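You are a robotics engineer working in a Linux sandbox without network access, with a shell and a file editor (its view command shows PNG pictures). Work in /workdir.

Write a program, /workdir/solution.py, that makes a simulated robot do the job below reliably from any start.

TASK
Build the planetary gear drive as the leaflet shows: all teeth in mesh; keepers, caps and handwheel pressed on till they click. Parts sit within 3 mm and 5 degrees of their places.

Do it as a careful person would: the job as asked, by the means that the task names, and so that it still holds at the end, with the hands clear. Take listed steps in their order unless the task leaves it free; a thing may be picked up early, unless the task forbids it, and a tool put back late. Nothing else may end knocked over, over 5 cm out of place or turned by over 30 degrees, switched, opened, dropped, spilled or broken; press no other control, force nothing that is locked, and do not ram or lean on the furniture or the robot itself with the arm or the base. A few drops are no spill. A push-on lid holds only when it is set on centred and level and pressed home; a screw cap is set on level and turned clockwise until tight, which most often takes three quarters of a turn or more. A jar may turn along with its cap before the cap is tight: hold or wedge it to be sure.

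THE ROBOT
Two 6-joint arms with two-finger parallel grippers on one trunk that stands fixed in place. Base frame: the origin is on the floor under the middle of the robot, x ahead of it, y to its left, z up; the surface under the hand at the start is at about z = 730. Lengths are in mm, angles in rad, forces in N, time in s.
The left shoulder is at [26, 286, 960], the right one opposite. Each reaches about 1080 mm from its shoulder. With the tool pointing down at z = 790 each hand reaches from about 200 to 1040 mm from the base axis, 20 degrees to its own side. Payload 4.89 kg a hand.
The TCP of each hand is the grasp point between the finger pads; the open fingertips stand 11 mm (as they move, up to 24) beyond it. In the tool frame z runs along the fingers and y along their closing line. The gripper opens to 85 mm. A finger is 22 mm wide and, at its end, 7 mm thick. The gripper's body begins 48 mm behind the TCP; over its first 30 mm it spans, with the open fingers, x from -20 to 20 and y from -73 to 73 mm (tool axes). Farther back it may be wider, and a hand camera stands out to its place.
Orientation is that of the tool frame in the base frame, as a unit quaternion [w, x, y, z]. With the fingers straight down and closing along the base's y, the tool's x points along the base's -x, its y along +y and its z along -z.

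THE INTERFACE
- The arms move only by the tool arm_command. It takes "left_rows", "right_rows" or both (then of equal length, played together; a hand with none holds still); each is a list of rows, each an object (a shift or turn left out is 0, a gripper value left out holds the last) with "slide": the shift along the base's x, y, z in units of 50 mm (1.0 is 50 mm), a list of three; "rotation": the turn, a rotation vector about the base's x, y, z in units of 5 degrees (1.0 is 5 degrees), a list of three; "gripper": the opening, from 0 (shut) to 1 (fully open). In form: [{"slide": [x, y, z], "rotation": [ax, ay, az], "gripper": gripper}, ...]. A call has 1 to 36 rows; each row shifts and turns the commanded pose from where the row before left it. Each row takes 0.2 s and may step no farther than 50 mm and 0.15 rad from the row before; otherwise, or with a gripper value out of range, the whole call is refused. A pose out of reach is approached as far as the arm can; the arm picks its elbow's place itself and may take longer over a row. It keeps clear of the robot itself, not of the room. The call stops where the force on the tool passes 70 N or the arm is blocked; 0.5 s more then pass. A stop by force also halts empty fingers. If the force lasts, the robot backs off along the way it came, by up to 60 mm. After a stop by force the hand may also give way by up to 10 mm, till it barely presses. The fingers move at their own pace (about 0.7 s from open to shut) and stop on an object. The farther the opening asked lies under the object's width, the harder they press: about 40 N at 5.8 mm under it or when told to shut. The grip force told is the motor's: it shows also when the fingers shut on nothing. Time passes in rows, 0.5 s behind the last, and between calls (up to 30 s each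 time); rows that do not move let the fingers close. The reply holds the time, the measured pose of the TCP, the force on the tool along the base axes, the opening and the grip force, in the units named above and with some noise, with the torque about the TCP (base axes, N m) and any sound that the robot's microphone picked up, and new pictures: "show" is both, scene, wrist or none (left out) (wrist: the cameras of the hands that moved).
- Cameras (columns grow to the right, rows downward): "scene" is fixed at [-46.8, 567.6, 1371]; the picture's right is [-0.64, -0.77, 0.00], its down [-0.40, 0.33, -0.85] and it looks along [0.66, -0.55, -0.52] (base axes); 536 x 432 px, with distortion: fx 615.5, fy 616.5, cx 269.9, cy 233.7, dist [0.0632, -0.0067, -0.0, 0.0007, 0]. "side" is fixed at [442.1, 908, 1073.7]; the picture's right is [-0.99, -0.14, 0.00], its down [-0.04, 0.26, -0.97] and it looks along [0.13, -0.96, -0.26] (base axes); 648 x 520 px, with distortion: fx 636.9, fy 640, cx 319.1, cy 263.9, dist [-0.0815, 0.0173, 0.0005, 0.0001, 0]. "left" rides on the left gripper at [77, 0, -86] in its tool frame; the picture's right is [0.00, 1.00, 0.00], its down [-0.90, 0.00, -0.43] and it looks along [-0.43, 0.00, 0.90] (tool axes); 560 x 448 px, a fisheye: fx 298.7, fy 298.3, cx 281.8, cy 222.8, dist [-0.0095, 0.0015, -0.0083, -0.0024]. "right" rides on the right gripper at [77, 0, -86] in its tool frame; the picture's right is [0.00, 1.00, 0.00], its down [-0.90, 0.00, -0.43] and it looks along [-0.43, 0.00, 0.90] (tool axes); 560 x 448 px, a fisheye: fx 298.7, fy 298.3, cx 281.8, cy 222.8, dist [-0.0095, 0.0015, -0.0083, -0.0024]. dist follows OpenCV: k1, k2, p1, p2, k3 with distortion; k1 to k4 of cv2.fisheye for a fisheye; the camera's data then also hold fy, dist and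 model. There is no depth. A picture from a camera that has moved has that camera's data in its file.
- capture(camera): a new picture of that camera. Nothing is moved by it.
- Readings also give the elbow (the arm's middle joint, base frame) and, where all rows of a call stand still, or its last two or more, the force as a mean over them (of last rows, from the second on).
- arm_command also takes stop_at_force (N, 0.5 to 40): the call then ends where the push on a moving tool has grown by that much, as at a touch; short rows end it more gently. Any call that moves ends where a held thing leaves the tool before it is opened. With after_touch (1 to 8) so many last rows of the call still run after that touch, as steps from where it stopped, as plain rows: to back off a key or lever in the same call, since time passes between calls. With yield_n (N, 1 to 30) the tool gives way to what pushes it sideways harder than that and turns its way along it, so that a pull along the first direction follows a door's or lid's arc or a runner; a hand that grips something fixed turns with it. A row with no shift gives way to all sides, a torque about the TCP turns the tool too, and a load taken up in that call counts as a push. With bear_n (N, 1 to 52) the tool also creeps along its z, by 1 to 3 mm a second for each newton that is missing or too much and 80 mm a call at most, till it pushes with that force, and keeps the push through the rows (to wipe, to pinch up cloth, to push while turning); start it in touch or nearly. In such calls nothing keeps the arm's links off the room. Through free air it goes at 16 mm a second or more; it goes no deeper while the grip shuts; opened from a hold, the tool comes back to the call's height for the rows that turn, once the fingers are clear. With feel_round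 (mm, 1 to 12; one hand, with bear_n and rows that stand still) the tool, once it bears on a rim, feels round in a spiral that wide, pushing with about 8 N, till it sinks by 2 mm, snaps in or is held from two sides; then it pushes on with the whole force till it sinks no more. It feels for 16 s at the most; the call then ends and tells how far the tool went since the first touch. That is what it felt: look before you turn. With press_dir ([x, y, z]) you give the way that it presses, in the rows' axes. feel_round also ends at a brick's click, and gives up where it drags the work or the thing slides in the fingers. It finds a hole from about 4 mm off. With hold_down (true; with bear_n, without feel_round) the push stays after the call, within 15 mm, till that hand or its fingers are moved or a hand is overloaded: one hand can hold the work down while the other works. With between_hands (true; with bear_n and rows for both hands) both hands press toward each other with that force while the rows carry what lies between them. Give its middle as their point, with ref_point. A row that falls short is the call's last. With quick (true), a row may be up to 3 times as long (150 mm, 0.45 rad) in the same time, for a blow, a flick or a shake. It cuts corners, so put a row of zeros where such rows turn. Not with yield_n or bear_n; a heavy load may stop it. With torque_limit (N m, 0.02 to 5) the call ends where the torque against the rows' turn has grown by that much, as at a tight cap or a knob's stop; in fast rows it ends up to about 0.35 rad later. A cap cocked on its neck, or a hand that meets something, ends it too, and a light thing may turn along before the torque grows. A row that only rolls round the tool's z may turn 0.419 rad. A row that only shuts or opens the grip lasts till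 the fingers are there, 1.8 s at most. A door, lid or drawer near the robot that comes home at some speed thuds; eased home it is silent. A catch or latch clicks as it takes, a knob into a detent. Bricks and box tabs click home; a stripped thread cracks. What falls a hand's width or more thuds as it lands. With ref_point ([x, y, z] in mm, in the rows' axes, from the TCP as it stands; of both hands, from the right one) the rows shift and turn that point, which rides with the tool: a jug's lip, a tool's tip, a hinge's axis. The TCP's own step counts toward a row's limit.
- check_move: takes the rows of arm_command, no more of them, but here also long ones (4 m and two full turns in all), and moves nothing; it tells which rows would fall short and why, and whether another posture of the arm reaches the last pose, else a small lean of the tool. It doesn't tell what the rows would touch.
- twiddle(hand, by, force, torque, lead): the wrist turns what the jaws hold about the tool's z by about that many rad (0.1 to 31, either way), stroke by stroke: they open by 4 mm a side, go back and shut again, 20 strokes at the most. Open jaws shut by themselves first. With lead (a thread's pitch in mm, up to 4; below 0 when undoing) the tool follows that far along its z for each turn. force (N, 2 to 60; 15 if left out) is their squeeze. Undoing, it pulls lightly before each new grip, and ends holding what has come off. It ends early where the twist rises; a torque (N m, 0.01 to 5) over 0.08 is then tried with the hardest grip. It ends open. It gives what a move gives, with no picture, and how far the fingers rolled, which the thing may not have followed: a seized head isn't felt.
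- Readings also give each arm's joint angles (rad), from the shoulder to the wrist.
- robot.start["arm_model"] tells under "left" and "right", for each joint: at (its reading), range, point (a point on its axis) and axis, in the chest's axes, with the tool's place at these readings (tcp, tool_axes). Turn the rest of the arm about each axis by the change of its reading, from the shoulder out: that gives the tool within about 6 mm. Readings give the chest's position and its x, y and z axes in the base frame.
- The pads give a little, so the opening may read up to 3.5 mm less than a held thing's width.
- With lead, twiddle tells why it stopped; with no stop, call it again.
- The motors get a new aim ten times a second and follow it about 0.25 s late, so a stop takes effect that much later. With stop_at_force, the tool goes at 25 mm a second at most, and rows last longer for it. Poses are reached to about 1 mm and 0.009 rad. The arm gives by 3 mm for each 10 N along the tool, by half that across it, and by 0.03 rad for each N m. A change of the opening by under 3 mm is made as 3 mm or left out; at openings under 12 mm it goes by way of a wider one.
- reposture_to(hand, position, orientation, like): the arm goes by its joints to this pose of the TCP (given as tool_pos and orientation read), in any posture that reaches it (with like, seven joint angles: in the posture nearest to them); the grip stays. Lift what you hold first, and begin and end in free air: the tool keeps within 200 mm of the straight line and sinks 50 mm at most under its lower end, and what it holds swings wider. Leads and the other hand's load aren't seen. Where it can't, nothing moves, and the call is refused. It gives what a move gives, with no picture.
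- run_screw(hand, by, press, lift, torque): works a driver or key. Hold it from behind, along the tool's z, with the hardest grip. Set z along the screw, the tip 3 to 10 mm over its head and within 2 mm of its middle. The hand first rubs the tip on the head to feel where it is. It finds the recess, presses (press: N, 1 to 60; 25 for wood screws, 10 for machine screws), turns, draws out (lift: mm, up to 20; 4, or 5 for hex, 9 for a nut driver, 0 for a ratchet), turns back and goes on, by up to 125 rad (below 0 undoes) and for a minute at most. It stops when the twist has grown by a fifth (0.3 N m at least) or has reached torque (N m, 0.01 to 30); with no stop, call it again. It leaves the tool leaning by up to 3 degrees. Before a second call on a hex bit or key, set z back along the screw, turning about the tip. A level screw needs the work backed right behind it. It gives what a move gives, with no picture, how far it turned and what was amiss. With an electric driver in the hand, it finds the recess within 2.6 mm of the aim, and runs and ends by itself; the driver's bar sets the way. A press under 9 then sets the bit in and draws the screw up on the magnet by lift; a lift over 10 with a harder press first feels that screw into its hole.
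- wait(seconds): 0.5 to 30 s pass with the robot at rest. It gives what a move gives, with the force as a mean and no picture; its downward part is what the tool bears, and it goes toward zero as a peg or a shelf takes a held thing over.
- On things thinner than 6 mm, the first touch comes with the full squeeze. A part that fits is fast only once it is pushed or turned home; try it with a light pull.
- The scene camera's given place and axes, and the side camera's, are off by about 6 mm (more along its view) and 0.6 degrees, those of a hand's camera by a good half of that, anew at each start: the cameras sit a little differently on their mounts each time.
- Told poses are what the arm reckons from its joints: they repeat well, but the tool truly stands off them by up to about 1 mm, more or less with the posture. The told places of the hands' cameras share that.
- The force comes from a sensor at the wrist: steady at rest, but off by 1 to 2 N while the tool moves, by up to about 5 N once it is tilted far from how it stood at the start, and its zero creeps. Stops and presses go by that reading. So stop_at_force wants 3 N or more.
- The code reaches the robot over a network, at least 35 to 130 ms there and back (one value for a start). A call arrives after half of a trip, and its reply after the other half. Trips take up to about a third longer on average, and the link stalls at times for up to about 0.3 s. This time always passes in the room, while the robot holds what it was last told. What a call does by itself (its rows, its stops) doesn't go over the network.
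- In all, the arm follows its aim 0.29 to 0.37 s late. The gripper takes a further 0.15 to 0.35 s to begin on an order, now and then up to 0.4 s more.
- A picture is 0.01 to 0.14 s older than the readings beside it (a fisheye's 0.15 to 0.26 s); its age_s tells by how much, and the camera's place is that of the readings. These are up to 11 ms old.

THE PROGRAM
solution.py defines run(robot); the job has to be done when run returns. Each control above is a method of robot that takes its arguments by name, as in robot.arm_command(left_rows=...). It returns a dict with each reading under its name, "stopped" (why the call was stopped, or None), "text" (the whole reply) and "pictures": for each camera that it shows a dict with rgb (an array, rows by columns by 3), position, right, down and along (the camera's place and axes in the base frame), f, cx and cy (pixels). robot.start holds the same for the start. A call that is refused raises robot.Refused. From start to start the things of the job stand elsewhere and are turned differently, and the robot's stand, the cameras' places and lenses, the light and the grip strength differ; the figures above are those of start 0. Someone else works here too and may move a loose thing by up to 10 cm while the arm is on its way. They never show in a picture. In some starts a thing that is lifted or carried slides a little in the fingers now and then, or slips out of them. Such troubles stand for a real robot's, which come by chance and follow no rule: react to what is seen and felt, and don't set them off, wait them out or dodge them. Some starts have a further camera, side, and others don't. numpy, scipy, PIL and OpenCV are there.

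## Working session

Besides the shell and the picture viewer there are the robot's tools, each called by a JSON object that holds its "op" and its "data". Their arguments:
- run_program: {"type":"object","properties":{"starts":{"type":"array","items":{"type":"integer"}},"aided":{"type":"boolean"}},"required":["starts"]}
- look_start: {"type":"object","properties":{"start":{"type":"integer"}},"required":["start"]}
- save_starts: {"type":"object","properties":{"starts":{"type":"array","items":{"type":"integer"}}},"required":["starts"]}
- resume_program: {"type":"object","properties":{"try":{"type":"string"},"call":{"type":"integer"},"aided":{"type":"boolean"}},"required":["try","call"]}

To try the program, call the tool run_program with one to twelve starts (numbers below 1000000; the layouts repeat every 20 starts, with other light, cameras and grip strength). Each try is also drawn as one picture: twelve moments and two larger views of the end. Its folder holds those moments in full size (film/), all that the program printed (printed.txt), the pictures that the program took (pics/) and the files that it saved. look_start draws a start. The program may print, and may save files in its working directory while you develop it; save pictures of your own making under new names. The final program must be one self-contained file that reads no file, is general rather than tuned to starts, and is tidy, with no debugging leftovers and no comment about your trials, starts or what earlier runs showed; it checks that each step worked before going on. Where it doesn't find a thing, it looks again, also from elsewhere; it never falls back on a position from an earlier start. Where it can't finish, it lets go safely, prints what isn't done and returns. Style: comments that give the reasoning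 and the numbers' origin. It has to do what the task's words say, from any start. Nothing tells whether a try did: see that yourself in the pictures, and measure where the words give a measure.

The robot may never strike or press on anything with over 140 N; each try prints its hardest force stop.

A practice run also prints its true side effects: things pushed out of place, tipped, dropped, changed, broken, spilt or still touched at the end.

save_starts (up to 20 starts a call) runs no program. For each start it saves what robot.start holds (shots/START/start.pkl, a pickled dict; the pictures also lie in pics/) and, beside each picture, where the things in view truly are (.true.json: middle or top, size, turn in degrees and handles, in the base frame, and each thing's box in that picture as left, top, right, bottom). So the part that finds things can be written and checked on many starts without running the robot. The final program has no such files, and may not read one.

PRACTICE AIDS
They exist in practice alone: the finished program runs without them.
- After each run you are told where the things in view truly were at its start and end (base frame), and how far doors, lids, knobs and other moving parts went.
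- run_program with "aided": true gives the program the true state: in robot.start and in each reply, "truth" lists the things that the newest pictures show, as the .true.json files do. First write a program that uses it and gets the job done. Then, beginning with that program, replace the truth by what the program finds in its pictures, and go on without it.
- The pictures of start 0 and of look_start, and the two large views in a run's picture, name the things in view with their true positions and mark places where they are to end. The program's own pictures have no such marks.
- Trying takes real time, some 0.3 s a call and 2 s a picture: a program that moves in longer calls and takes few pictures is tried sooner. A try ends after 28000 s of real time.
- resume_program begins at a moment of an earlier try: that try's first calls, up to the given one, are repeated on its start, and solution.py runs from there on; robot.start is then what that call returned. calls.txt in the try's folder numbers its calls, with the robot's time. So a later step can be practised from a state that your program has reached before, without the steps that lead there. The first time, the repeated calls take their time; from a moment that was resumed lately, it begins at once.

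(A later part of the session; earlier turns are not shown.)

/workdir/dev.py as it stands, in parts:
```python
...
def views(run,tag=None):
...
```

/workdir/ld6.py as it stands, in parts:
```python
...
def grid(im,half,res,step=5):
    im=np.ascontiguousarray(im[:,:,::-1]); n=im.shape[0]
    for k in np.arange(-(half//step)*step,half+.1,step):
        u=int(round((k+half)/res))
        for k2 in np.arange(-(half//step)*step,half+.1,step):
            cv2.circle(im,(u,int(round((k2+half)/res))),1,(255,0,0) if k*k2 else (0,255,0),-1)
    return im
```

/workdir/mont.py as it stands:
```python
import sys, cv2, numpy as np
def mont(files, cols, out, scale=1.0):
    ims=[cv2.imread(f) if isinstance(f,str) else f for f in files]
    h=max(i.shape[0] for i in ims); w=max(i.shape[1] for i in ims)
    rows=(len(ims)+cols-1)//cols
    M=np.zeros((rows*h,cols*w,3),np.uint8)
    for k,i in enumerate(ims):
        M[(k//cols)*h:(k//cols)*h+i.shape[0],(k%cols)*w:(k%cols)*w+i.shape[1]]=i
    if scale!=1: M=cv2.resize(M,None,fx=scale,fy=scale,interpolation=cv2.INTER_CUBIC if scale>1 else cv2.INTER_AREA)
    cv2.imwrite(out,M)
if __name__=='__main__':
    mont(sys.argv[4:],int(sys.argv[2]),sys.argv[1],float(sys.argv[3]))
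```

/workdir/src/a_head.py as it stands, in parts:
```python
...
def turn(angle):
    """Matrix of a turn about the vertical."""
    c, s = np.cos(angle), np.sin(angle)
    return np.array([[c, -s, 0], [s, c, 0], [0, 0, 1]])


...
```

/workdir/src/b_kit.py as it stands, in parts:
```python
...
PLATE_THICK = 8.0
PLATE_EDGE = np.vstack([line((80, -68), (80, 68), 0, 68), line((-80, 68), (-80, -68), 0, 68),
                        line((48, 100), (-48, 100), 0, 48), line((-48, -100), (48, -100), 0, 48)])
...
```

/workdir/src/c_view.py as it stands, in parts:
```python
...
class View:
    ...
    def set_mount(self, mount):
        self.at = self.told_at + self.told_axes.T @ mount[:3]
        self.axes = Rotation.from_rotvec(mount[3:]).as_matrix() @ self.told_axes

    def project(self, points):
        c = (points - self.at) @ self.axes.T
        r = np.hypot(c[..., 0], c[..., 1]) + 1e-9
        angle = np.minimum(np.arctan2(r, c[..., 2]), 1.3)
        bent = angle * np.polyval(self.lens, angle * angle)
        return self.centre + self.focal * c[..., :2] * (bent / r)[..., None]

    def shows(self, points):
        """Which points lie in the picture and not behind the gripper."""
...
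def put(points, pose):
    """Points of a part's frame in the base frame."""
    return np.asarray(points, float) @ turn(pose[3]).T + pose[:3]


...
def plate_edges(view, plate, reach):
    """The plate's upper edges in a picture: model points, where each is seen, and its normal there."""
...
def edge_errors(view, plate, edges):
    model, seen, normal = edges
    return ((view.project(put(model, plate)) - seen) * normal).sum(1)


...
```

```bash
cd /workdir && cat src/f_bench.py src/g_job.py
```

```text
# ---------------------------------------------------------------------------------------------
# What is known of the table
# ---------------------------------------------------------------------------------------------

class Bench:
    """The loose parts, and the big things (leaflet, wall, another kit) that the hands must not meet."""
    CELL, CELLS = 4.0, 401
    STEEP = 1.9                 # the leaflet leans back: it rises by this much for each mm from its foot

    def __init__(self):
        self.loose = []
        self.wood, self.looks = np.zeros((2, self.CELLS, self.CELLS))
        self.rise = np.zeros((self.CELLS, self.CELLS))
        self.near_big = np.zeros((self.CELLS, self.CELLS), bool)

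    def cells(self, points):
        k = np.round((points[..., :2] - [600, 0]) / self.CELL).astype(int) + self.CELLS // 2
        return tuple(np.moveaxis(np.clip(k, 0, self.CELLS - 1), -1, 0))

    def take_in(self, ground):
        cells = self.cells(ground.points[ground.shown])
        np.add.at(self.wood, cells, np.maximum(ground.wood, off_plate(ground.points, ground.plate) < 15)[ground.shown])
        np.add.at(self.looks, cells, 1)

    def add(self, parts):
        """Notes sightings; those on a big thing are prints on the leaflet. Returns the others."""
        parts = [p for p in parts if not self.near_big[self.cells(p.pose)]]
        self.loose = distinct(self.loose + parts)
        return parts

    def forget(self, place, within):
        self.loose = [p for p in self.loose if apart(p.pose, place) > within]

    def find_big_things(self):
        """Whatever is not wood and is wider than any loose part counts as rising like the leaflet."""
        covered = cv2.morphologyEx((self.wood < 0.6 * self.looks).astype(np.uint8), cv2.MORPH_OPEN, np.ones((11, 11)))
        covered[self.cells(np.array([200.0, 0]))[0]::-1] = 0        # the robot's stand and the floor
        big = np.zeros_like(covered)
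        for contour in cv2.findContours(covered, cv2.RETR_EXTERNAL, cv2.CHAIN_APPROX_SIMPLE)[0]:
            # A box round each, since the leaflet's orange prints pass for wood.
            cv2.fillConvexPoly(big, np.round(cv2.boxPoints(cv2.minAreaRect(contour))).astype(np.int32), 1)
        self.near_big = cv2.dilate(big, np.ones((3, 3))) > 0
        for k in range(1, self.CELLS):
            goes_on = (big[k] > 0) | ((self.looks[k] == 0) & (self.rise[k - 1] > 0))
            self.rise[k] = np.where(goes_on, self.rise[k - 1] + self.STEEP * self.CELL, 0)
        self.rise = np.minimum(cv2.dilate(self.rise, np.ones((3, 3))), 280)     # the leaflet's height
        self.loose = [p for p in self.loose if not self.near_big[self.cells(p.pose)]]

    def headroom(self, points):
        """How far the lowest of the points stays above the big things."""
        rise = self.rise[self.cells(points)]
        return float(np.min(points[:, 2] - TABLE - rise, where=rise > 0, initial=100))


# ---------------------------------------------------------------------------------------------
# The job
# ---------------------------------------------------------------------------------------------

PINS = [ORBIT * heading(a * DEG)[:2] for a in (0, 120, -120)]
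KEEPER_PINS = [(0, 83), (0, -83)]
# The leaflet's steps: kind and pose in the plate's frame. With 12, 15 and 42 teeth all are in mesh when
# the sun has a tooth, and the ring a gap, toward each planet, and each planet has a tooth pointing outward.
STEPS = ([('bearing', (*pin, 0, 0)) for pin in [(0, 0)] + PINS] + [('planet', (*pin, 0, 0)) for pin in PINS]
         + [('sun', (0, 0, 0, 0)), ('ring', (0, 0, 0, PERIOD['ring'] / 2))] + [('keeper', (*pin, 0, 0)) for pin in KEEPER_PINS]
         + [('carrier', (0, 0, 11.5, 0))] + [('cap', (*pin, 22.5, 0)) for pin in PINS] + [('wheel', (0, 0, 24, 0))])
SNAPS = ('keeper', 'cap', 'wheel')
GREY = ('bearing', 'keeper', 'carrier')     # like the plate, so only their edges tell
# Width between the pads, the fingertips' height over the part's underside, the TCP's distance from its middle.
# The sun is taken by its shaft, the ring by its wall, a keeper by its head (above the ring), and the
# carrier from the end of one arm to the notch between the other two, which centres it.
GRIP = {'bearing': (22, 2.5, 0), 'planet': (49.5, 2.5, 0.3), 'sun': (15.5, 18, 0), 'ring': (15.2, 2.5, 67.4),
        'keeper': (26, 14, 0), 'carrier': (64.7, 2.5, 17.3), 'cap': (16, 2.5, 0), 'wheel': (43, 3, 0)}
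CLEAR = TABLE + 52              # above all loose parts (35) and the caps on the drive (44)
# How high over its seat a part first meets a pin or another part.
MOUTH = {'bearing': 32, 'planet': 12, 'sun': 12, 'ring': 12, 'keeper': 12, 'carrier': 23, 'cap': 10, 'wheel': 11}
PLAY = 6.0                      # between each pad and the part as the open fingers come down


def grips(part, sides=(1, -1)):
    """The ways to hold a part: which finger is the outer one, and the hand's pose."""
    width, tips, offset = GRIP[part.kind]
    for side in sides:
        for way in part.pose[3] + np.arange(0, 2 * PI - 0.01, PERIOD.get(part.kind, 10 * DEG)):
            yaw = wrap(way - side * PI / 2)
            if abs(yaw) < 92 * DEG:
                yield side, np.r_[part.pose[:3] + offset * heading(way) + [0, 0, tips + tip_reach(width)], yaw]


def finger_room(pose, width, play, clutter):
    """The least distance from the opened fingers, which thicken toward the hand, to points above their tips."""
    x, y, z = ((clutter - pose[:3]) @ turn(pose[3])).T
    up = z + tip_reach(width)
    beyond = np.maximum(width / 2 - np.abs(y), np.abs(y) - (width / 2 + play + 7 + 0.4 * np.maximum(up, 0)))
    beside = np.abs(x) - FINGER_HALF
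    distance = np.hypot(np.maximum(beyond, 0), np.maximum(beside, 0)) + np.minimum(np.maximum(beyond, beside), 0)
    return float(np.min(distance, where=up > -1, initial=50))


class Job:
    def __init__(self, robot):
        self.robot = robot
        self.hands = [Hand(robot, 'left'), Hand(robot, 'right')]
        self.bench = Bench()
        self.plate = None
        self.built = []             # the parts on the plate, in its frame

    # -- moving about

    def take_turn(self, hand):
        """Only one hand is over the table at a time; the other waits high up before its shoulder."""
        for other in self.hands:
            if other is not hand and not other.parked:
                self.park(other)
        hand.parked = False

    def park(self, hand):
        self.travel(hand, np.array([400, 420 * hand.sign, 1000.0]), 0.0)
        hand.parked = True

    def travel(self, hand, pos, yaw, opening=None):
        """Goes to a pose above the parts. If the leaflet is in the way, it draws back from it first."""
        def room(pose):
            return self.bench.headroom(hand.hull(pose[:3], pose[3], max(hand.width(), opening or 0)))

        start, end = np.r_[hand.pos, hand.yaw], np.r_[pos, yaw]
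        needed = min(12, room(start) - 4, room(end) - 4)
        for back in range(0, 240, 40):
            way = [start, start - [back, 0, 0, 0], end - [back, 0, 0, 0], end] if back else [start, end]
            if all(room(pose) >= needed for a, b in zip(way, way[1:]) for pose in np.linspace(a, b, 12)):
                break
        for pose in way[1:]:
            hand.go(pose[:3], yaw=pose[3], opening=opening, rest=int(pose is end))

    def look_down(self, hand, place, height):
        """A picture from above a place, or from as little nearer to the arm as reach and leaflet allow."""
        self.take_turn(hand)
        over = np.r_[place[:2], TABLE + height] - tool_axes(0) @ CAMERA_AT
        home = np.array([250, 420 * hand.sign, over[2]]) - over
        for shift in np.arange(0, 400, 10):
            for pos in (over - [shift, 0, 0], over + shift * home / np.linalg.norm(home)):
                if hand.stretch(pos) < 0.99 and self.bench.headroom(hand.hull(pos, 0.0, 85)) > 15:
                    self.travel(hand, pos, 0.0, 85)
                    return hand.look()
        raise Trouble('no place to look from')

    # -- getting ready

    def search_plate(self):
        """The plate's rough pose, from the first pictures or else from high above the table."""
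        for hand in self.hands:
            plate = find_plate(hand.view_of(self.robot.start['pictures'][hand.side]))
            if plate is not None:
                return plate
        for hand in self.hands:
            for place in ((500, 0), (400, 150 * hand.sign), (600, 250 * hand.sign)):
                plate = find_plate(self.look_down(hand, place, 400))
                if plate is not None:
                    return plate
        raise Trouble('the base plate was not found')

    def prepare(self, hand):
        """Touches the plate for the hand's true height, then calibrates its camera on the plate's edges."""
        self.take_turn(hand)
        bare = put([-55, -55, tip_reach(30)], np.r_[self.plate[:3], wrap(self.plate[3], PI)])     # no pin or bracket here
        hand.go(bare + [0, 0, 120], yaw=0.0, opening=30, rest=0)
        hand.go(bare + [0, 0, 12])
        if not hand.sink(bare[2] - 10, 4, step=2):
            raise Trouble('the plate was not felt')
        change = hand.reading()[0][2] - tip_reach(hand.width()) - self.plate[2]
        hand.lift += change
        hand.pos[2] -= change
        hand.go(hand.pos + [0, 0, 70], rest=0)
        TAG[0] = 'cal'  #DEV
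        views = []
        # Several turns and heights tell the camera's shift from its tilt.
        for x, y, z, yaw in ((-60, 0, 160, 0), (-60, -70, 180, 0), (0, -65, 180, 90), (-60, 70, 180, 0),
                             (0, 65, 180, -90), (-60, 0, 250, 0), (40, 0, 250, 0)):
            pos = self.plate[:3] + [x, y, z] - tool_axes(yaw * DEG) @ CAMERA_AT
            while hand.stretch(pos) > 0.99:
                pos += [-5, 5 * hand.sign, 0]
            hand.go(pos, yaw=yaw * DEG, opening=85)
            views.append(hand.look())
        hand.calibrate(views, self.plate)
        self.plate = hand.plate

    def scan(self, hand, place, height):
        """Looks down on a place and notes the loose parts. Returns the picture's map and those parts."""
        ground = Ground(self.look_down(hand, place, height), hand.plate)
        built = [Part(part.kind, compose(hand.plate, part.pose)) for part in self.built]
        loose = []
        for part in ground.parts():
            top = part.pose[:3] + [0, 0, HEIGHT[part.kind]]
            if not any(self.explains(other, part, along_sight(ground.view, top, other.pose[2] + HEIGHT[other.kind])) for other in built):
                loose.append(part)
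        return ground, self.bench.add(loose)

    @staticmethod
    def explains(built, sighting, where):
        if built.kind == sighting.kind:
            return apart(built.pose, where) < 6
        return sighting.kind in ('bearing', 'keeper') and built.outside(where) < 3

    def survey(self, hand):
        """Six pictures from 300 mm cover the hand's half of the table."""
        TAG[0] = 'survey'  #DEV
        for x, y in ((60, 110), (-110, 110), (-270, 110), (-270, 330), (-110, 330), (60, 330)):
            self.bench.take_in(self.scan(hand, (self.plate[0] + x, self.plate[1] + y * hand.sign), 300)[0])

    # -- taking a part

    def hand_for(self, part, place):
        return min(self.hands, key=lambda hand: hand.stretch(part.pose) + hand.stretch(compose(self.plate, place.pose)))

    def locate(self, place):
        """Finds a loose part for this place and measures it from above. Returns hand, part and map."""
        surveyed = False
        for _ in range(10):
            known = [p for p in self.bench.loose if p.kind == place.kind]
            if not known:
                if surveyed:
                    break
                for hand in sorted(self.hands, key=lambda h: h.parked):
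                    self.survey(hand)
                surveyed = True
                continue
            guess = max(known, key=lambda p: p.quality)
            hand = self.hand_for(guess, place)
            self.bench.forget(guess.pose, 15)
            TAG[0] = 'over'  #DEV
            ground, parts = self.scan(hand, guess.pose, 280 if place.kind == 'ring' else 225)
            for part in parts:
                if part.kind == place.kind and apart(part.pose, guess.pose) < 15:
                    return hand, part, ground
            log('NOT AT', guess.pose)  #DEV
        raise Trouble('no %s was found' % place.kind)

    def drive(self, plate):
        """Points on all that stands on the plate."""
        pins = [arc(4, 32, 12, pin)[:, :3] for pin in PINS] + [arc(4, 10.5, 12, pin)[:, :3] for pin in [(0, 0)] + KEEPER_PINS]
        return put(np.vstack(pins + [part.outline() for part in self.built]), plate)

    def best_grip(self, hand, part, clutter, play, sides=(1, -1)):
        """The grip with room for the fingers and the hand, and otherwise with the wrist turned least."""
        width = GRIP[part.kind][0]

        def merit(grip):
            pose = grip[1]
            headroom = self.bench.headroom(hand.hull(pose[:3], pose[3], width + 2 * play))
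            return (min(finger_room(pose, width, play, clutter), 5) + min(headroom - 15, 0) / 2
                    - abs(pose[3]) - 500 * max(hand.stretch(pose[:3]) - 0.98, 0))

        grip = max(grips(part, sides), key=merit)
        log('grip', part.kind, grip[0], grip[1], 'merit', merit(grip))  #DEV
        return grip

    def pick(self, hand, part, ground):
        """Takes a part off the table and notes how it sits in the fingers. Returns the grip's side."""
        width = GRIP[part.kind][0]
        points = ground.points[ground.shown & (ground.wood < 0.5)]
        clutter = np.vstack([points[(part.outside(points) > 6) & (off_plate(points, hand.plate) > -3)] + [0, 0, 6],
                             self.drive(hand.plate)])
        side, pose = self.best_grip(hand, part, clutter, PLAY)
        opening = width + 2 * PLAY
        self.travel(hand, np.r_[pose[:2], CLEAR + tip_reach(opening)], pose[3], opening)
        TAG[0] = 'hover'  #DEV
        near, score = fit_part(hand.look(), part.kind, part.pose, 4, 4 * DEG if part.kind in PERIOD else 0)
        log('hover', part.kind, part.pose, 'near-over', near - part.pose, score)  #DEV
        if score < 0.8 * LEAST_EDGES[part.kind] or apart(near, part.pose) > 2.5:
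            raise Trouble('the %s is no longer where it was seen' % part.kind)
        pose[:2] += (near - part.pose)[:2] / 2
        hand.go(np.r_[pose[:2], hand.pos[2]], rest=0)
        if hand.sink(pose[2], 6, step=4):
            raise Trouble('a finger met something beside the %s' % part.kind)
        got = hand.grip(width - 9)          # the full squeeze comes at 5.8 mm under the width
        TAG[0] = 'gripped'  #DEV
        view = hand.look()
        held, score = fit_part(view, part.kind, near, 4, 8 * DEG if part.kind in PERIOD else 0)
        log('gripped', got, 'held', relative(view.hand, held), 'moved', held - near, score)  #DEV
        if abs(got - width) > 2.5:
            hand.grip(opening)
            raise Trouble('the fingers closed to %.0f mm on the %s' % (got, part.kind))
        hand.load, hand.taken_from = Part(part.kind, relative(view.hand, held)), np.r_[hand.pos, hand.yaw]
        self.bench.forget(part.pose, 10)
        hand.go(hand.at_height(CLEAR - hand.load.pose[2]), step=25, rest=0)
        return side

    # -- setting it on

    def hand_pose(self, hand, goal, yaw):
        """The hand's pose, nearest to this yaw, that puts the held part at the goal."""
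        held = hand.load
        if held.kind in PERIOD:
            yaw += wrap(goal[3] - held.pose[3] - yaw, PERIOD[held.kind])
        return np.r_[goal[:3] - turn(yaw) @ held.pose[:3], yaw]

    def check_hold(self, hand, view):
        """One picture can't tell a slide downward from one sideways, so a part that slid is taken anew."""
        kind = hand.load.kind
        expected = compose(view.hand, hand.load.pose)
        close, close_score = fit_part(view, kind, expected, 0, 0)
        wide, wide_score = fit_part(view, kind, expected, 6, 6 * DEG if kind in PERIOD else 0)
        seen = wide if wide_score > close_score + 0.04 else close
        log('held', relative(view.hand, wide) - hand.load.pose, wide_score, close_score, hand.width())  #DEV
        if abs(hand.width() - GRIP[kind][0]) > 2.5 or apart(seen, expected) > 0.8 or abs(seen[3] - expected[3]) > 2 * DEG:
            raise Trouble('the %s slid in the fingers' % kind)

    def lower(self, hand, seat):
        """Lowers the held part with a light push, again after each catch on a chamfer. Returns the gap left."""
        gap = np.inf
        for _ in range(4):
            hand.sink(seat - 10, 8)
            before, gap = gap, hand.reading()[0][2] - seat
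            log('seat gap', gap, hand.force())  #DEV
            if gap < 1.5 or before - gap < 0.7:
                break
        return gap

    def set_on(self, hand, place, side):
        kind = place.kind
        goal = compose(hand.plate, place.pose)
        yaw = self.best_grip(hand, Part(kind, goal), self.drive(hand.plate), 3, (side,))[1][3]
        pose = self.hand_pose(hand, goal, yaw)
        self.travel(hand, np.r_[pose[:2], hand.pos[2]], pose[3])
        TAG[0] = 'held'  #DEV
        view = hand.look()
        self.check_hold(hand, view)
        old = hand.plate  #DEV
        pose = self.hand_pose(hand, compose(hand.plate_in(view), place.pose), yaw)
        hand.go(pose[:3] + [0, 0, MOUTH[kind] + 3], yaw=pose[3], step=10)
        log('aim', pose, 'reading-aim', hand.reading()[0] - pose[:3], 'plate change', hand.plate - old)  #DEV
        hand.clicked = False
        slack = 3.5 if kind in SNAPS else 2.0       # a snap fit stands up to 2.5 mm high before the press
        gap = self.lower(hand, pose[2])
        if gap > slack:
            TAG[0] = 'stuck'  #DEV
            hand.look()  #DEV
            hand.bear([{'slide': [0, 0, 0]}] * 5, 12, feel_round=2.5)
            gap = self.lower(hand, pose[2])
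        log('seated', kind, hand.reading()[0] - pose[:3])  #DEV
        if gap > slack:
            raise Trouble('the %s stuck %.0f mm above its seat' % (kind, gap))
        for force in (20, 32):
            if kind in SNAPS and not hand.clicked:
                hand.sink(hand.pos[2] - 25, force)
                log('pressed', kind, force, hand.reading()[0] - pose[:3], hand.clicked)  #DEV
        self.let_go(hand, 3)

    def let_go(self, hand, play):
        hand.grip(min(hand.width() + 2 * play, 85))
        hand.load = None
        hand.go(hand.at_height(CLEAR + 8 + tip_reach(hand.width())), step=25)

    def sits(self, hand, view, place):
        """Whether the picture shows the part at its place: its edges within 2 mm, and its colour."""
        goal = compose(hand.plate_in(view), place.pose)
        seen, edges = fit_part(view, place.kind, goal, 4)
        colour = Ground(view, hand.plate).colour_at(Part(place.kind, seen))
        log('after', place.kind, relative(goal, seen), edges, colour)  #DEV
        return apart(seen, goal) < 2 and edges > 0.7 * LEAST_EDGES[place.kind] and (colour > 0.3 or place.kind in GREY)

    # -- the steps

    def make_free(self, hand):
        """After a trouble: what the hand still holds goes back where it came from, and the hand rises."""
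        if hand.load and hand.width() < GRIP[hand.load.kind][0] - 6:
            self.bench.add([Part(hand.load.kind, np.r_[compose(np.r_[hand.pos, hand.yaw], hand.load.pose)], 1.0)])
            hand.load = None
        low = hand.load.pose[2] - 5 if hand.load else -tip_reach(hand.width())
        hand.move(hand.at_height(max(hand.pos[2], CLEAR - low)), lean=0.0, step=15)
        if hand.load:
            back = hand.taken_from
            self.travel(hand, np.r_[back[:2], hand.pos[2]], back[3])
            hand.sink(back[2] + 12, 6, step=4) or hand.sink(back[2] - 6, 4)
            self.bench.add([Part(hand.load.kind, compose(back, hand.load.pose), 1.0)])
            self.let_go(hand, PLAY)

    def fit(self, place):
        """One step of the leaflet, begun again after each trouble."""
        for _ in range(7):
            try:
                for hand in self.hands:
                    if not hand.parked:
                        self.make_free(hand) if hand.load or hand.pos[2] < CLEAR + 10 else None
                hand, part, ground = self.locate(place)
                self.set_on(hand, place, self.pick(hand, part, ground))
                TAG[0] = 'after'  #DEV
                if self.sits(hand, hand.look(), place) or self.sits(hand, self.look_down(hand, put(place.pose[:3], hand.plate), 200), place):
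                    self.built.append(place)
                    return
                raise Trouble('the %s is not seen at its place' % place.kind)
            except Trouble as trouble:
                print('Step %d: %s.' % (len(self.built) + 1, str(trouble)[:150]))
                log('TROUBLE', trouble)  #DEV
                TAG[0] = 'trouble'  #DEV
                [h.look() for h in self.hands if not h.parked]  #DEV
        raise Trouble('the %s could not be fitted' % place.kind)

    def build(self):
        self.plate = self.search_plate()
        for hand in self.hands:
            self.prepare(hand)
            self.survey(hand)
        self.bench.find_big_things()
        log('loose', len(self.bench.loose), [(p.kind, p.pose[:2].round().tolist()) for p in self.bench.loose])  #DEV
        self.assemble()

    def assemble(self):
        for kind, pose in STEPS[len(self.built):]:
            checkpoint(self, len(self.built))  #DEV
            self.fit(Part(kind, pose))
        for hand in self.hands:
            self.park(hand)


def run(robot):
    try:
        Job(robot).build()
    except Trouble as trouble:
        print('Not done:', trouble)
```

```bash
cd /workdir && cat dev.py devhooks.py build.py t_res.py tr.sh t_held.py; ls runs; ls runs/011* | head -30
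```

```text
import glob,json,pickle,sys,time
for f in sorted(glob.glob('/workdir/src/*.py')): exec(compile(open(f).read(),f,'exec'))
from mont import mont
from cam import load
np.set_printoptions(precision=2,suppress=True,linewidth=220)
def truth(s):
    seen={}
    for f in glob.glob(f'/workdir/shots/{s%20}/pics/*.true.json'):
        for t in json.load(open(f))['things']: seen[(t['name'],tuple(t['centre']))]=t
    N={'ball bearing':'bearing','planet gear':'planet','sun gear':'sun','ring gear':'ring','planet carrier':'carrier','pin cap':'cap','ribbed handwheel':'wheel','ring keeper':'keeper'}
    return [(N[t['name']],np.array(t['centre']),t['yaw']) for t in seen.values()]
def views(run,tag=None):
    out=[]
    with open(f'/workdir/runs/{run}/views.pkl','rb') as f:
        while True:
            try: d=pickle.load(f)
            except EOFError: break
            d['pic']['rgb']=cv2.imdecode(d['pic']['rgb'],1)
            p=dict(d['pic'],position=np.array(d['pic']['position'])-[0,0,d['lift']])
            v=View(p,d['width'],d['mount']); v.info=d
            if tag is None or d['tag']==tag: out.append(v)
    return out
def crop(v,centre,half=45,k=4,parts=(),gamma=0.7):
    uv=v.project(np.array(centre[:3],float)); M=np.array([[k,0,(half-uv[0])*k],[0,k,(half-uv[1])*k]])
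    im=cv2.warpAffine(v.rgb,M,(2*half*k,2*half*k),flags=cv2.INTER_CUBIC); im=(255*(im/255.)**gamma).astype(np.uint8)[:,:,::-1].copy()
    for p,col in zip(parts,((0,255,0),(0,0,255),(255,0,0))):
        o=put(visible_edges(v,p.kind,p.pose)[:,:3],p.pose)
        for q in v.project(o):
            cv2.circle(im,tuple(np.round(M@np.r_[q,1]).astype(int).tolist()),1,col,-1)
    cv2.putText(im,'%d %s'%(v.info['n'],v.info['tag']),(2,14),0,0.5,(255,255,0),1)
    return im
def tips(v,up=8): return v.tcp-[0,0,tip_reach(v.opening)-up]
import pickle as _pk, re as _re, atexit as _ae
np.set_printoptions(precision=2, suppress=True, linewidth=200)
_KEPT = []; _TR = open('trace.txt', 'w'); _N = [0]; TAG = ['']
def keep(hand, pic):
    _KEPT.append(1)
    with open('views.pkl', 'ab') as f:
        _pk.dump(dict(n=len(_KEPT) - 1, call=_N[0], side=hand.side, tag=TAG[0], pic=dict(pic, rgb=cv2.imencode('.png', pic['rgb'])[1]), width=hand.width(), mount=hand.mount, lift=hand.lift, plate=hand.plate, truth=hand.reply.get('truth')), f)
    _TR.write('   view %d\n' % (len(_KEPT) - 1))
def note(hand, rows, options):
    _N[0] += 1; r = hand.reply; s = hand.side
    extra = [l for l in r['text'].split('\n') if not _re.match(r'(t:|left_|right_|chest|left joints allow|right joints allow)', l)]
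    _TR.write('%d t%.0f %s n%d %s pos%s yaw%.0f F%s M%s w%.1f g%.0f %s\n' % (_N[0], r['t'], s[0], len(rows), {k: v for k, v in options.items() if k != 'show'} or '', hand.reading()[0], np.degrees(hand.yaw), r[s + '_ft_force'], r[s + '_moment'], hand.width(), r[s + '_grip_force'], ' | '.join(extra)))
    _TR.flush()
def log(*a):
    _TR.write('# ' + ' '.join(str(np.round(x, 2)) if isinstance(x, (float, np.ndarray, np.floating)) else str(x) for x in a) + '\n'); _TR.flush()
def checkpoint(job, k):
    hs = [{a: b for a, b in h.__dict__.items() if a not in ('robot', 'reply', 'load')} for h in job.hands]
    b = dict(job.bench.__dict__, loose=[(p.kind, p.pose, p.quality) for p in job.bench.loose])
    b['wood'] = b['wood'].astype(np.float16); b['looks'] = b['looks'].astype(np.float16); b['rise'] = b['rise'].astype(np.float32)
    import gzip
    _pk.dump((hs, b, [(p.kind, p.pose) for p in job.built], _N[0]), gzip.open('state%d.gz' % k, 'wb'))
    log('STEP', k, 'after call', _N[0])
def restore(job, path):
    import gzip
    hs, b, built, n = _pk.load(gzip.open(path, 'rb')); _N[0] = n
    for h, d in zip(job.hands, hs): h.__dict__.update(d)
    job.plate = job.hands[0].plate; job.bench.__dict__.update(b); job.bench.loose = [Part(*p) for p in b['loose']]
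    for a in ('wood', 'looks', 'rise'): setattr(job.bench, a, b[a].astype(float))
    job.built = [Part(*p) for p in built]
import glob,sys
final='final' in sys.argv
extra=[a for a in sys.argv[1:] if a.endswith('.py')]
out=''
for f in sorted(glob.glob('/workdir/src/*.py')):
    out+=open(f).read()
    if f.endswith('a_head.py') and not final: out+=open('/workdir/devhooks.py').read()
for f in extra: out+='\n'+open(f).read()
if final: out=''.join(l for l in out.splitlines(True) if '#DEV' not in l).rstrip()+'\n'
compile(out,'solution.py','exec')
open('/workdir/solution.py','w').write(out)
def run(robot):
    job = Job(robot); restore(job, RESUME)
    try:
        job.assemble()
    except Trouble as trouble:
        print('Not done:', trouble)
#!/bin/bash
# tr.sh RUN [from-step]
sed -n "/STEP ${2:-0} /,\$p" runs/$1/trace.txt | grep -E "^#|stopped|bear_n|heard|reach" | sed 's/stopped in row.*as far along as the tool got/STOP/' | cut -c1-${3:-260}
from dev import *
V=views(sys.argv[1]); kinds=[k for k,_ in STEPS]; ims=[]; i=-1
for v in V:
    if v.info['tag']=='gripped':
        i+=1; kind=kinds[i]; w,tp,off=GRIP[kind]
        best=max((fit_part(v,kind,np.r_[put([0,sg*off,0],v.hand)[:2],TABLE,0],3) for sg in (1,-1)),key=lambda r:r[1])
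        rel=relative(v.hand,best[0]); print(kind,'gripped',rel,'%.2f'%best[1],end=' '); im=crop(v,tips(v),60,5,[Part(kind,best[0])])
    elif v.info['tag']=='held':
        e=compose(v.hand,rel); sw=4*DEG if kind in PERIOD else 0
        p,s=fit_part(v,kind,e,5,sw); p0,s0=fit_part(v,kind,e,0,0)
        print('held',relative(v.hand,p)-rel,'%.2f'%s,relative(v.hand,p0)-rel,'%.2f'%s0)
        if str(i) in sys.argv[2:]: ims+=[im,crop(v,tips(v),60,5,[Part(kind,p)])]
mont(ims[::2]+ims[1::2],len(ims)//2,'v/a.png')
002_start0
003_start0
004_start0
005_start0
006_start0
007_start10
007_start15
007_start2
007_start6
007_start8
008_start0
009_start0
010_start0
011_start1
011_start2
011_start3
011_start4
011_start5
011_start6
runs/011_start1:
calls.txt
film
film.png
pics
printed.txt
solution.py
state0.gz
state1.gz
state10.gz
state11.gz
state12.gz
state13.gz
state14.gz
state15.gz
state2.gz
state3.gz
state4.gz
state5.gz
state6.gz
state7.gz
state8.gz
state9.gz
trace.txt
views.pkl

runs/011_start2:
calls.txt
film
film.png
```

View /workdir/start0/pics/000_scene.png

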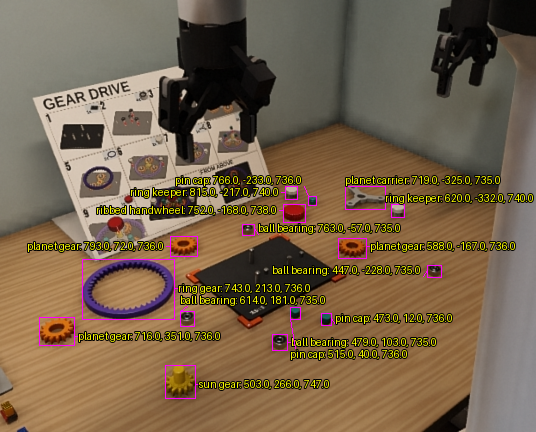

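```bash
cd /workdir && for s in 1 2 3 4 5 6; do echo == $s; grep -E "^# (cal|aim)" runs/011_start$s/trace.txt | sed 's/aim \[[^]]*\]//' | cut -c1-170; done; cat runs/011_start2/printed.txt | head -50
```

```text
== 1
# cal left [  1.03   0.32  -1.28   0.53  -0.29   0.18 575.25   9.99  -0.12   0.01] 1426 0.11 -0.08
# cal right [ -1.68  -0.7   -1.15  -0.26  -0.25  -0.25 575.23  10.39   0.11  -0.21] 1432 0.13 -0.06
#  reading-aim [-0.43 -0.29 35.39] plate change [-0.11 -0.03  0.    0.  ]
#  reading-aim [ 0.16  0.36 34.81] plate change [-0.14 -0.14  0.   -0.  ]
#  reading-aim [-0.13  0.01 35.1 ] plate change [ 0.11 -0.11  0.    0.  ]
#  reading-aim [-0.14 -0.77 34.88] plate change [-0.04 -0.42  0.    0.  ]
#  reading-aim [ 0.34  0.33 15.11] plate change [ 0.5  -0.65  0.    0.  ]
#  reading-aim [ 0.4  -0.63 14.89] plate change [-0.03 -0.29  0.   -0.  ]
#  reading-aim [-0.54  0.17 15.76] plate change [-0.06 -0.46  0.   -0.  ]
#  reading-aim [-0.05  0.25 15.41] plate change [-0.53  0.04  0.    0.  ]
#  reading-aim [ 0.52  0.46 14.73] plate change [-0.07 -0.33  0.   -0.  ]
#  reading-aim [ 0.16  0.81 14.96] plate change [ 0.22 -0.2   0.    0.  ]
#  reading-aim [ 0.42  0.15 14.91] plate change [-0.48 -0.15  0.   -0.  ]
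#  reading-aim [-0.24  0.03 26.1 ] plate change [-0.07  0.11  0.    0.  ]
#  reading-aim [-0.21 -0.61 12.94] plate change [0.25 0.13 0.   0.  ]
#  reading-aim [ 0.07  0.09 13.03] plate change [0.01 0.75 0.   0.  ]
#  reading-aim [-0.3  -0.43 13.7 ] plate change [0.15 0.   0.   0.  ]
#  reading-aim [-0.29 -0.15 14.25] plate change [-0.03  0.07  0.    0.  ]
== 2
# cal left [  1.84   6.52   0.21   0.45   0.1   -0.62 624.89  10.11  -0.08   0.03] 1437 0.13 -0.19
# cal right [  2.31  -0.1   -3.37  -0.41  -0.42  -0.56 625.39  10.23  -0.05   0.04] 1411 0.11 -0.44
#  reading-aim [ 0.28 -0.81 34.85] plate change [ 0.3  -0.01  0.    0.  ]
#  reading-aim [ 0.12  0.17 35.31] plate change [-0.08 -0.04  0.    0.  ]
#  reading-aim [ 0.07  0.24 35.07] plate change [ 0.15 -0.18  0.    0.  ]
#  reading-aim [ 0.73  0.11 34.83] plate change [-1.34  0.17  0.    0.  ]
#  reading-aim [ 0.11 -0.5  15.06] plate change [ 0.3   0.22  0.   -0.  ]
#  reading-aim [ 0.07  0.07 15.27] plate change [0.2  0.23 0.   0.  ]
#  reading-aim [ 0.02 -0.04 14.63] plate change [-0.18  0.03  0.   -0.  ]
#  reading-aim [ 0.31  0.05 15.41] plate change [-0.34 -0.04  0.    0.  ]
#  reading-aim [-0.04 -0.64 15.24] plate change [ 0.14 -0.26  0.   -0.  ]
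#  reading-aim [ 0.44 -0.43 14.29] plate change [-0.51  0.16  0.   -0.  ]
#  reading-aim [-0.45 -0.64 14.72] plate change [ 0.16 -0.26  0.    0.  ]
#  reading-aim [ 0.49 -0.9  25.9 ] plate change [ 0.18 -0.41  0.    0.  ]
#  reading-aim [-0.05 -0.31 13.43] plate change [-0.5  -0.49  0.    0.  ]
#  reading-aim [-0.26  0.36 12.72] plate change [ 0.08 -0.03  0.   -0.  ]
#  reading-aim [-0.01  0.12 13.07] plate change [ 0.18 -0.07  0.   -0.  ]
#  reading-aim [ 0.66  0.05 13.98] plate change [-0.22 -0.09  0.    0.  ]
== 3
# cal left [  4.96   2.06  -5.55   0.04   0.31  -0.58 624.93   9.45  -0.26  -0.03] 1433 0.12 -0.52
# cal right [  1.23  -1.57  -6.22   0.26  -0.42   0.19 624.9    9.13  -0.22  -0.06] 1395 0.12 -0.29
#  reading-aim [ 0.24 -0.1  35.59] plate change [-0.01  0.25  0.   -0.  ]
#  reading-aim [-0.28  0.03 35.13] plate change [0.39 0.07 0.   0.  ]
#  reading-aim [-0.56  0.8  35.66] plate change [ 0.01 -0.28  0.   -0.  ]
#  reading-aim [-0.08  0.15 34.91] plate change [-0.01  0.01  0.   -0.  ]
#  reading-aim [-0.03  0.69 14.87] plate change [0.09 0.44 0.   0.  ]
#  reading-aim [ 0.46 -0.32 14.66] plate change [-0.04 -0.01  0.   -0.  ]
#  reading-aim [ 0.29  0.32 15.33] plate change [ 0.22  0.03  0.   -0.  ]
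#  reading-aim [ 0.08  0.06 14.45] plate change [-0.1   0.11  0.    0.  ]
#  reading-aim [-0.45  1.15 14.28] plate change [-0.03  0.16  0.   -0.  ]
#  reading-aim [ 0.24 -0.08 15.09] plate change [-0.34 -0.07  0.    0.  ]
#  reading-aim [ 0.23  0.03 14.7 ] plate change [-0.21 -0.29  0.   -0.  ]
#  reading-aim [ 0.04 -0.12 26.37] plate change [0.16 0.12 0.   0.  ]
#  reading-aim [ 0.34 -0.08 13.48] plate change [-0.1   0.34  0.    0.  ]
#  reading-aim [-0.27 -0.58 12.54] plate change [-0.04  0.18  0.   -0.  ]
#  reading-aim [-0.29 -0.16 13.  ] plate change [-0.1   0.11  0.    0.  ]
#  reading-aim [ 0.02 -0.04 13.58] plate change [ 6.06  0.04  0.   -0.  ]
#  reading-aim [-0.68 -0.01 14.32] plate change [-0.65 -0.18  0.   -0.  ]
#  reading-aim [ 0.1  -0.1  14.16] plate change [-0.09  0.32  0.    0.  ]
#  reading-aim [ 0.09 -0.12 13.8 ] plate change [ 0.41  0.27  0.   -0.  ]
#  reading-aim [-0.   -0.19 14.34] plate change [-0.27  0.11  0.   -0.  ]
#  reading-aim [ 0.23 -0.48 14.12] plate change [ 0.13 -0.18  0.    0.  ]
== 4
# cal left [ -0.69  -0.34   3.26   0.45   0.48   0.58 575.47  11.01  -0.01  -0.  ] 1428 0.13 -0.47
# cal right [  3.48   1.08  -1.3    0.29  -0.29  -0.35 576.19  10.16  -0.08  -0.24] 1439 0.11 0.01
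#  reading-aim [ 0.43 -0.64 34.98] plate change [-0.28  0.25  0.   -0.  ]
#  reading-aim [ 0.15  0.17 34.68] plate change [ 0.02 -0.28  0.    0.  ]
#  reading-aim [-0.18  0.29 34.88] plate change [ 0.02 -0.12  0.   -0.  ]
#  reading-aim [ 0.12 -0.04 34.88] plate change [-0.19  0.16  0.    0.  ]
#  reading-aim [ 0.34 -0.37 15.37] plate change [ 0.32  0.04  0.   -0.  ]
#  reading-aim [-0.    0.13 14.91] plate change [0.06 0.05 0.   0.  ]
#  reading-aim [ 0.04  0.17 14.99] plate change [-0.07 -0.09  0.   -0.  ]
#  reading-aim [ 0.21  0.06 14.69] plate change [-0.33  0.24  0.    0.  ]
#  reading-aim [ 0.25  0.03 14.77] plate change [-0.12  0.08  0.   -0.  ]
#  reading-aim [ 0.72 -0.12 15.16] plate change [ 0.31 -0.27  0.   -0.  ]
#  reading-aim [ 0.15  0.18 14.96] plate change [ 0.1  -0.16  0.    0.  ]
#  reading-aim [-0.19 -0.27 26.44] plate change [ 0.29  0.12  0.   -0.  ]
#  reading-aim [ 0.62 -0.21 12.94] plate change [0.7  0.02 0.   0.  ]
#  reading-aim [-0.73  0.19 12.75] plate change [ 0.24 -0.13  0.   -0.  ]
#  reading-aim [ 0.29 -0.56 13.29] plate change [ 0.04  0.01  0.   -0.  ]
#  reading-aim [ 0.26 -0.08 14.16] plate change [0.18 0.11 0.   0.  ]
== 5
# cal left [ -1.22  -0.69  -3.38   0.01  -0.14   0.35 625.27 -40.31   0.01   0.06] 1423 0.12 0.07
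# cal right [  5.14   0.5   -3.32   0.08  -0.32  -0.22 625.46 -40.65   0.05  -0.04] 1397 0.12 0.11
#  reading-aim [ 0.22 -0.21 35.3 ] plate change [0.08 0.28 0.   0.  ]
#  reading-aim [ 0.52  0.31 35.42] plate change [ 0.65 -0.4   0.    0.  ]
#  reading-aim [ 0.07  0.35 34.94] plate change [ 0.16  0.26  0.   -0.  ]
== 6
# cal left [ -0.8    1.15  -0.11   0.16   0.12  -0.31 625.19   9.85   0.    -0.1 ] 1416 0.12 -0.27
# cal right [  0.7    2.05   1.99   0.21  -0.7   -0.84 625.    10.75  -0.03  -0.06] 1408 0.12 0.17
#  reading-aim [ 0.02 -0.01 35.19] plate change [-0.1   0.09  0.    0.  ]
#  reading-aim [ 0.32  0.24 35.12] plate change [-0.09 -0.03  0.    0.  ]
#  reading-aim [ 0.09 -0.8  34.58] plate change [ 0.16 -0.26  0.   -0.  ]
#  reading-aim [ 0.24  0.5  35.52] plate change [ 0.01 -0.21  0.   -0.  ]
#  reading-aim [ 0.37 -0.42 15.33] plate change [ 0.2  -0.75  0.   -0.  ]
#  reading-aim [-0.22  0.32 14.82] plate change [ 0.13 -0.06  0.   -0.  ]
#  reading-aim [ 0.19 -0.58 14.99] plate change [-0.09 -0.    0.   -0.  ]
#  reading-aim [ 0.16  0.29 14.95] plate change [-0.08  0.11  0.   -0.  ]
#  reading-aim [-0.47 -0.37 15.23] plate change [-0.02  0.25  0.    0.  ]
#  reading-aim [-0.04  0.14 15.3 ] plate change [-0.08 -0.1   0.   -0.  ]
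#  reading-aim [ 0.29 -0.07 14.65] plate change [ 0.31 -3.31  0.   -0.  ]
#  reading-aim [-0.02  0.35 14.46] plate change [-0.01  2.11  0.    0.06]
```

```bash
cd /workdir && cat > t_pl.py <<'EOF'
from dev import *
def show(v,plate,reach=5):
    im=cv2.resize((255*(v.rgb/255.)**0.7).astype(np.uint8)[:,:,::-1],None,fx=2,fy=2,interpolation=cv2.INTER_CUBIC)
    m,seen,n=plate_edges(v,plate,reach)
    for q in v.project(put(PLATE_EDGE[::3,:3],plate)): cv2.circle(im,tuple(np.round(2*q+.5).astype(int).tolist()),1,(255,0,0),-1)
    for q in seen: cv2.circle(im,tuple(np.round(2*q+.5).astype(int).tolist()),1,(0,255,0),-1)
    return im
V=views('011_start3','held'); a=show(V[15],V[15].info['plate'])
V=views('011_start1','after'); b=show(V[-1],V[3].info['plate']); print(len(V))
cv2.imwrite('v/a.png',np.hstack([a,b]))
EOF
python3 t_pl.py
```

```text
17
```

View /workdir/v/a.png

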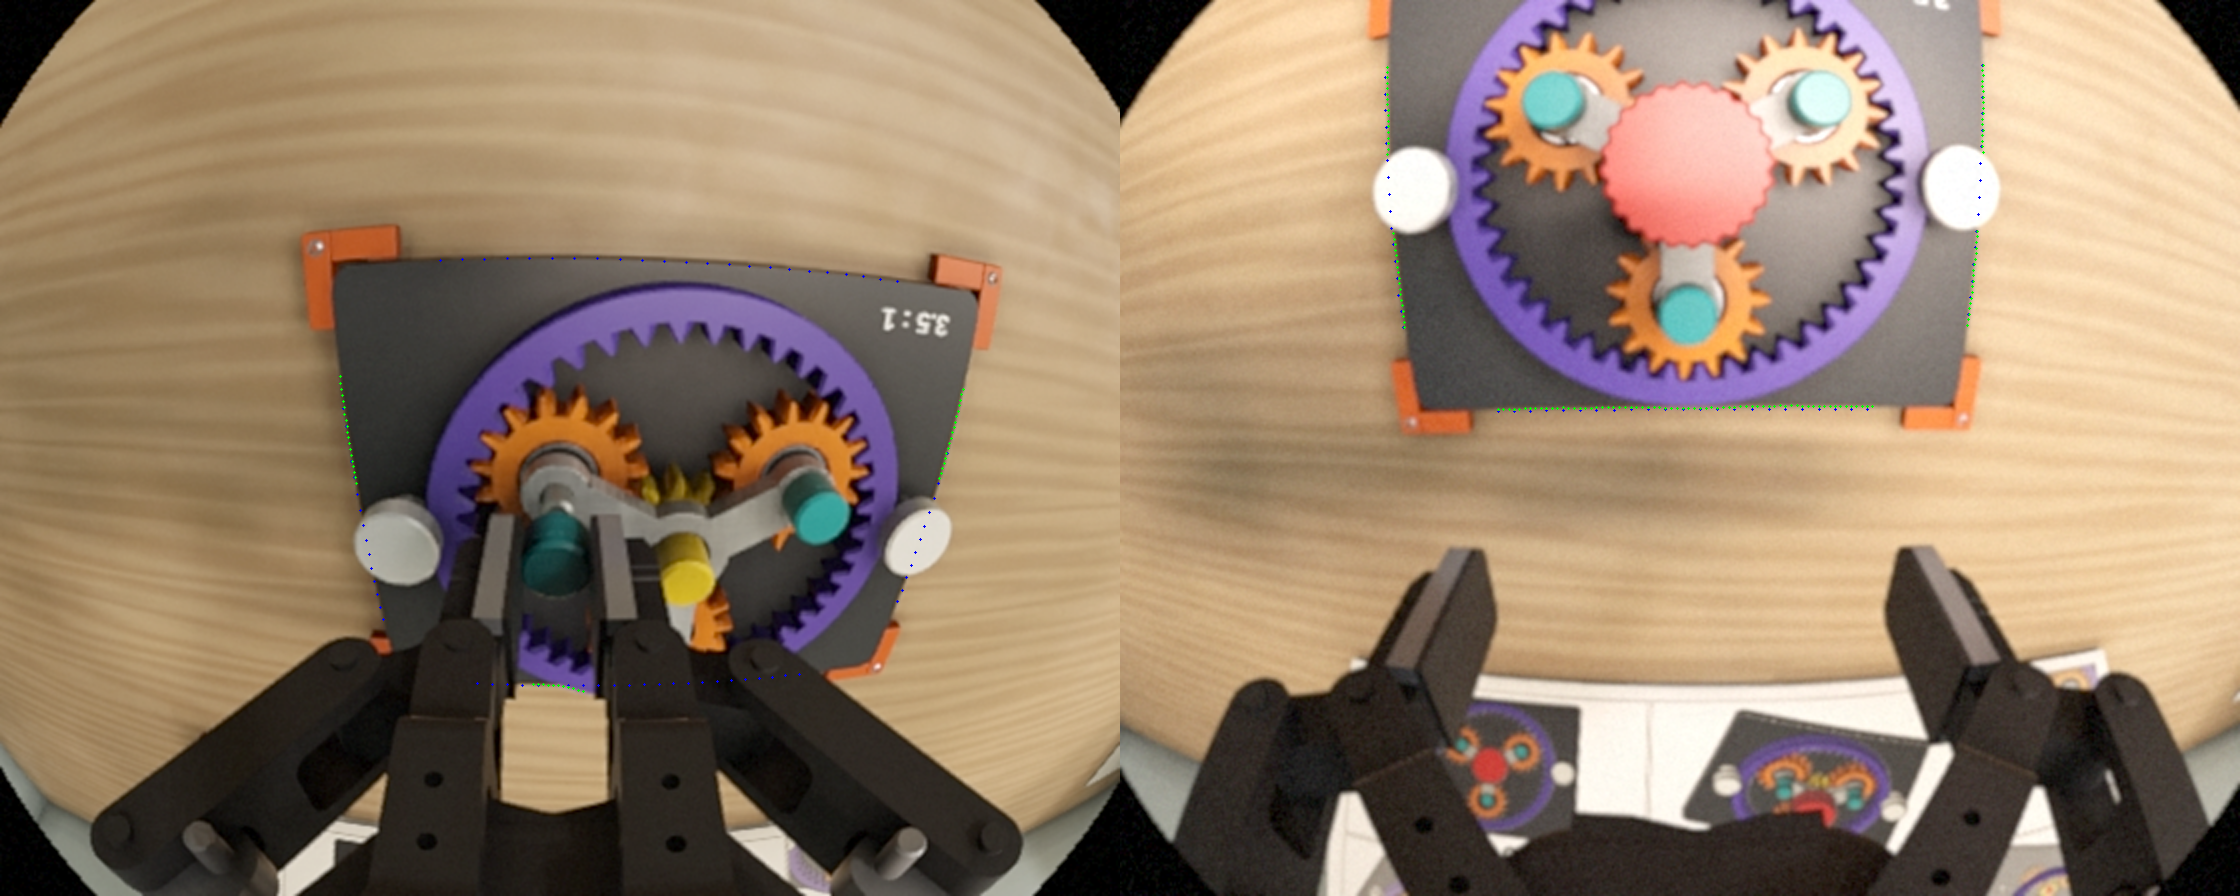

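```bash
cd /workdir && cat > t_pl2.py <<'EOF'
from dev import *
def plate_edges2(view, plate, reach):
    model = PLATE_EDGE[:, :3].copy()
    normals = np.c_[PLATE_EDGE[:, 3:], np.zeros(len(model))] @ turn(plate[3]).T
    facing = ((view.at - put(model, plate)) * normals).sum(1)
    model[facing > 0, 2] = -PLATE_THICK
    points = put(model, plate)
    uv = view.project(points)
    t = view.project(points + 0.1 * np.cross([0, 0, 1], normals)) - uv
    n = np.c_[t[:, 1], -t[:, 0]] / (np.linalg.norm(t, axis=1, keepdims=True) + 1e-12)
    n *= np.sign(((view.project(points + 0.1 * normals) - uv) * n).sum(1))[:, None]
    offsets = np.arange(-reach - 1, reach + 1.01, 0.25)
    red = cv2.GaussianBlur(view.rgb[..., 0].astype(np.float32), (0, 0), 0.7)
    profile = cv2.remap(red, (uv[:, None] + offsets[:, None] * n[:, None]).astype(np.float32), None, cv2.INTER_CUBIC)
    rise = profile[:, 8:] - profile[:, :-8]
    k = rise[:, 1:-1].argmax(1) + 1
    before, peak, after = (rise[np.arange(len(k)), k + d] for d in (-1, 0, 1))
    offset = offsets[4:-4][k] + 0.25 * np.clip((before - after) / (2 * (before - 2 * peak + after) - 1e-6), -1, 1)
    seen=uv + offset[:, None] * n
    good = (peak > 15) & view.shows(points)
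    return model[good], seen[good], n[good], facing[good]/(view.at[2]-plate[2]), np.linalg.norm(view.project(points+normals)-uv,axis=1)[good]
import matplotlib; matplotlib.use('Agg'); import matplotlib.pyplot as plt
fig,ax=plt.subplots(2,3,figsize=(18,10))
for s in range(1,7):
    V=views(f'011_start{s}'); cal={}
    for v in V:
        if v.info['tag']=='survey' and v.info['side'] not in cal: cal[v.info['side']]=v.info['plate'],v.info['mount']
    for v in V:
        if v.info['tag']!='cal': continue
        p,m=cal[v.info['side']]; v.set_mount(m)
        mo,se,n,f,sc=plate_edges2(v,p,4)
        e=edge_errors(v,p,(mo,se,n))
        ax.flat[s-1].plot(f,-e/sc,'.',ms=2)
    ax.flat[s-1].set_ylim(-3,3); ax.flat[s-1].grid()
plt.tight_layout(); plt.savefig('v/a.png',dpi=80)
EOF
python3 t_pl2.py
```

```text
Traceback (most recent call last):
  File "/workdir/t_pl2.py", line 22, in <module>
    import matplotlib; matplotlib.use('Agg'); import matplotlib.pyplot as plt
    ^^^^^^^^^^^^^^^^^
ModuleNotFoundError: No module named 'matplotlib'
```

```bash
cd /workdir && python3 - <<'EOF'
s=open('t_pl2.py').read()
s=s[:s.index('import matplotlib')]
open('t_pl2.py','w').write(s)
open('t_pl3.py','w').write('''exec(open('t_pl2.py').read())
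bins=[-1,-.6,-.4,-.2,-.1,-.03,.03,.1,.2,.4,.6,1.5]
print(bins)
for s in range(1,7):
    V=views(f'011_start{s}'); cal={}
    for v in V:
        if v.info['tag']=='survey' and v.info['side'] not in cal: cal[v.info['side']]=v.info['plate'],v.info['mount']
    F=[];E=[]
    for v in V:
        if v.info['tag']!='cal': continue
        p,m=cal[v.info['side']]; v.set_mount(m)
        mo,se,n,f,sc=plate_edges2(v,p,4)
        e=edge_errors(v,p,(mo,se,n)); F+=list(f);E+=list(-e/sc)
    F=np.array(F);E=np.array(E)
    print(s,' '.join('%5.2f/%4.2f'%(np.median(E[k]),np.std(E[k])) if (k:=(F>a)&(F<=b)).sum()>5 else '    -     ' for a,b in zip(bins,bins[1:])))
''')
EOF
python3 t_pl3.py
```

```text
[-1, -0.6, -0.4, -0.2, -0.1, -0.03, 0.03, 0.1, 0.2, 0.4, 0.6, 1.5]
1 -0.07/0.24 -0.12/0.19 -0.12/0.12 -0.03/0.36 -0.06/0.13     -          -          -          -          -          -     
2  0.03/0.17  0.02/0.18  0.02/0.13  0.07/0.67  0.03/0.12     -          -          -          -          -          -     
3 -0.03/0.20 -0.05/0.18 -0.10/0.12  0.05/0.66 -0.08/0.14     -          -          -          -          -          -     
4 -0.10/0.28 -0.14/0.20 -0.08/0.74 -0.09/0.26 -0.09/0.22     -          -          -          -          -          -     
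5  0.04/0.23 -0.01/0.13 -0.02/0.12  0.01/0.46  0.08/0.12     -          -          -          -          -          -     
6 -0.07/0.16 -0.09/0.16  0.01/0.81 -0.03/0.56 -0.11/0.13     -          -          -          -          -          -     
```

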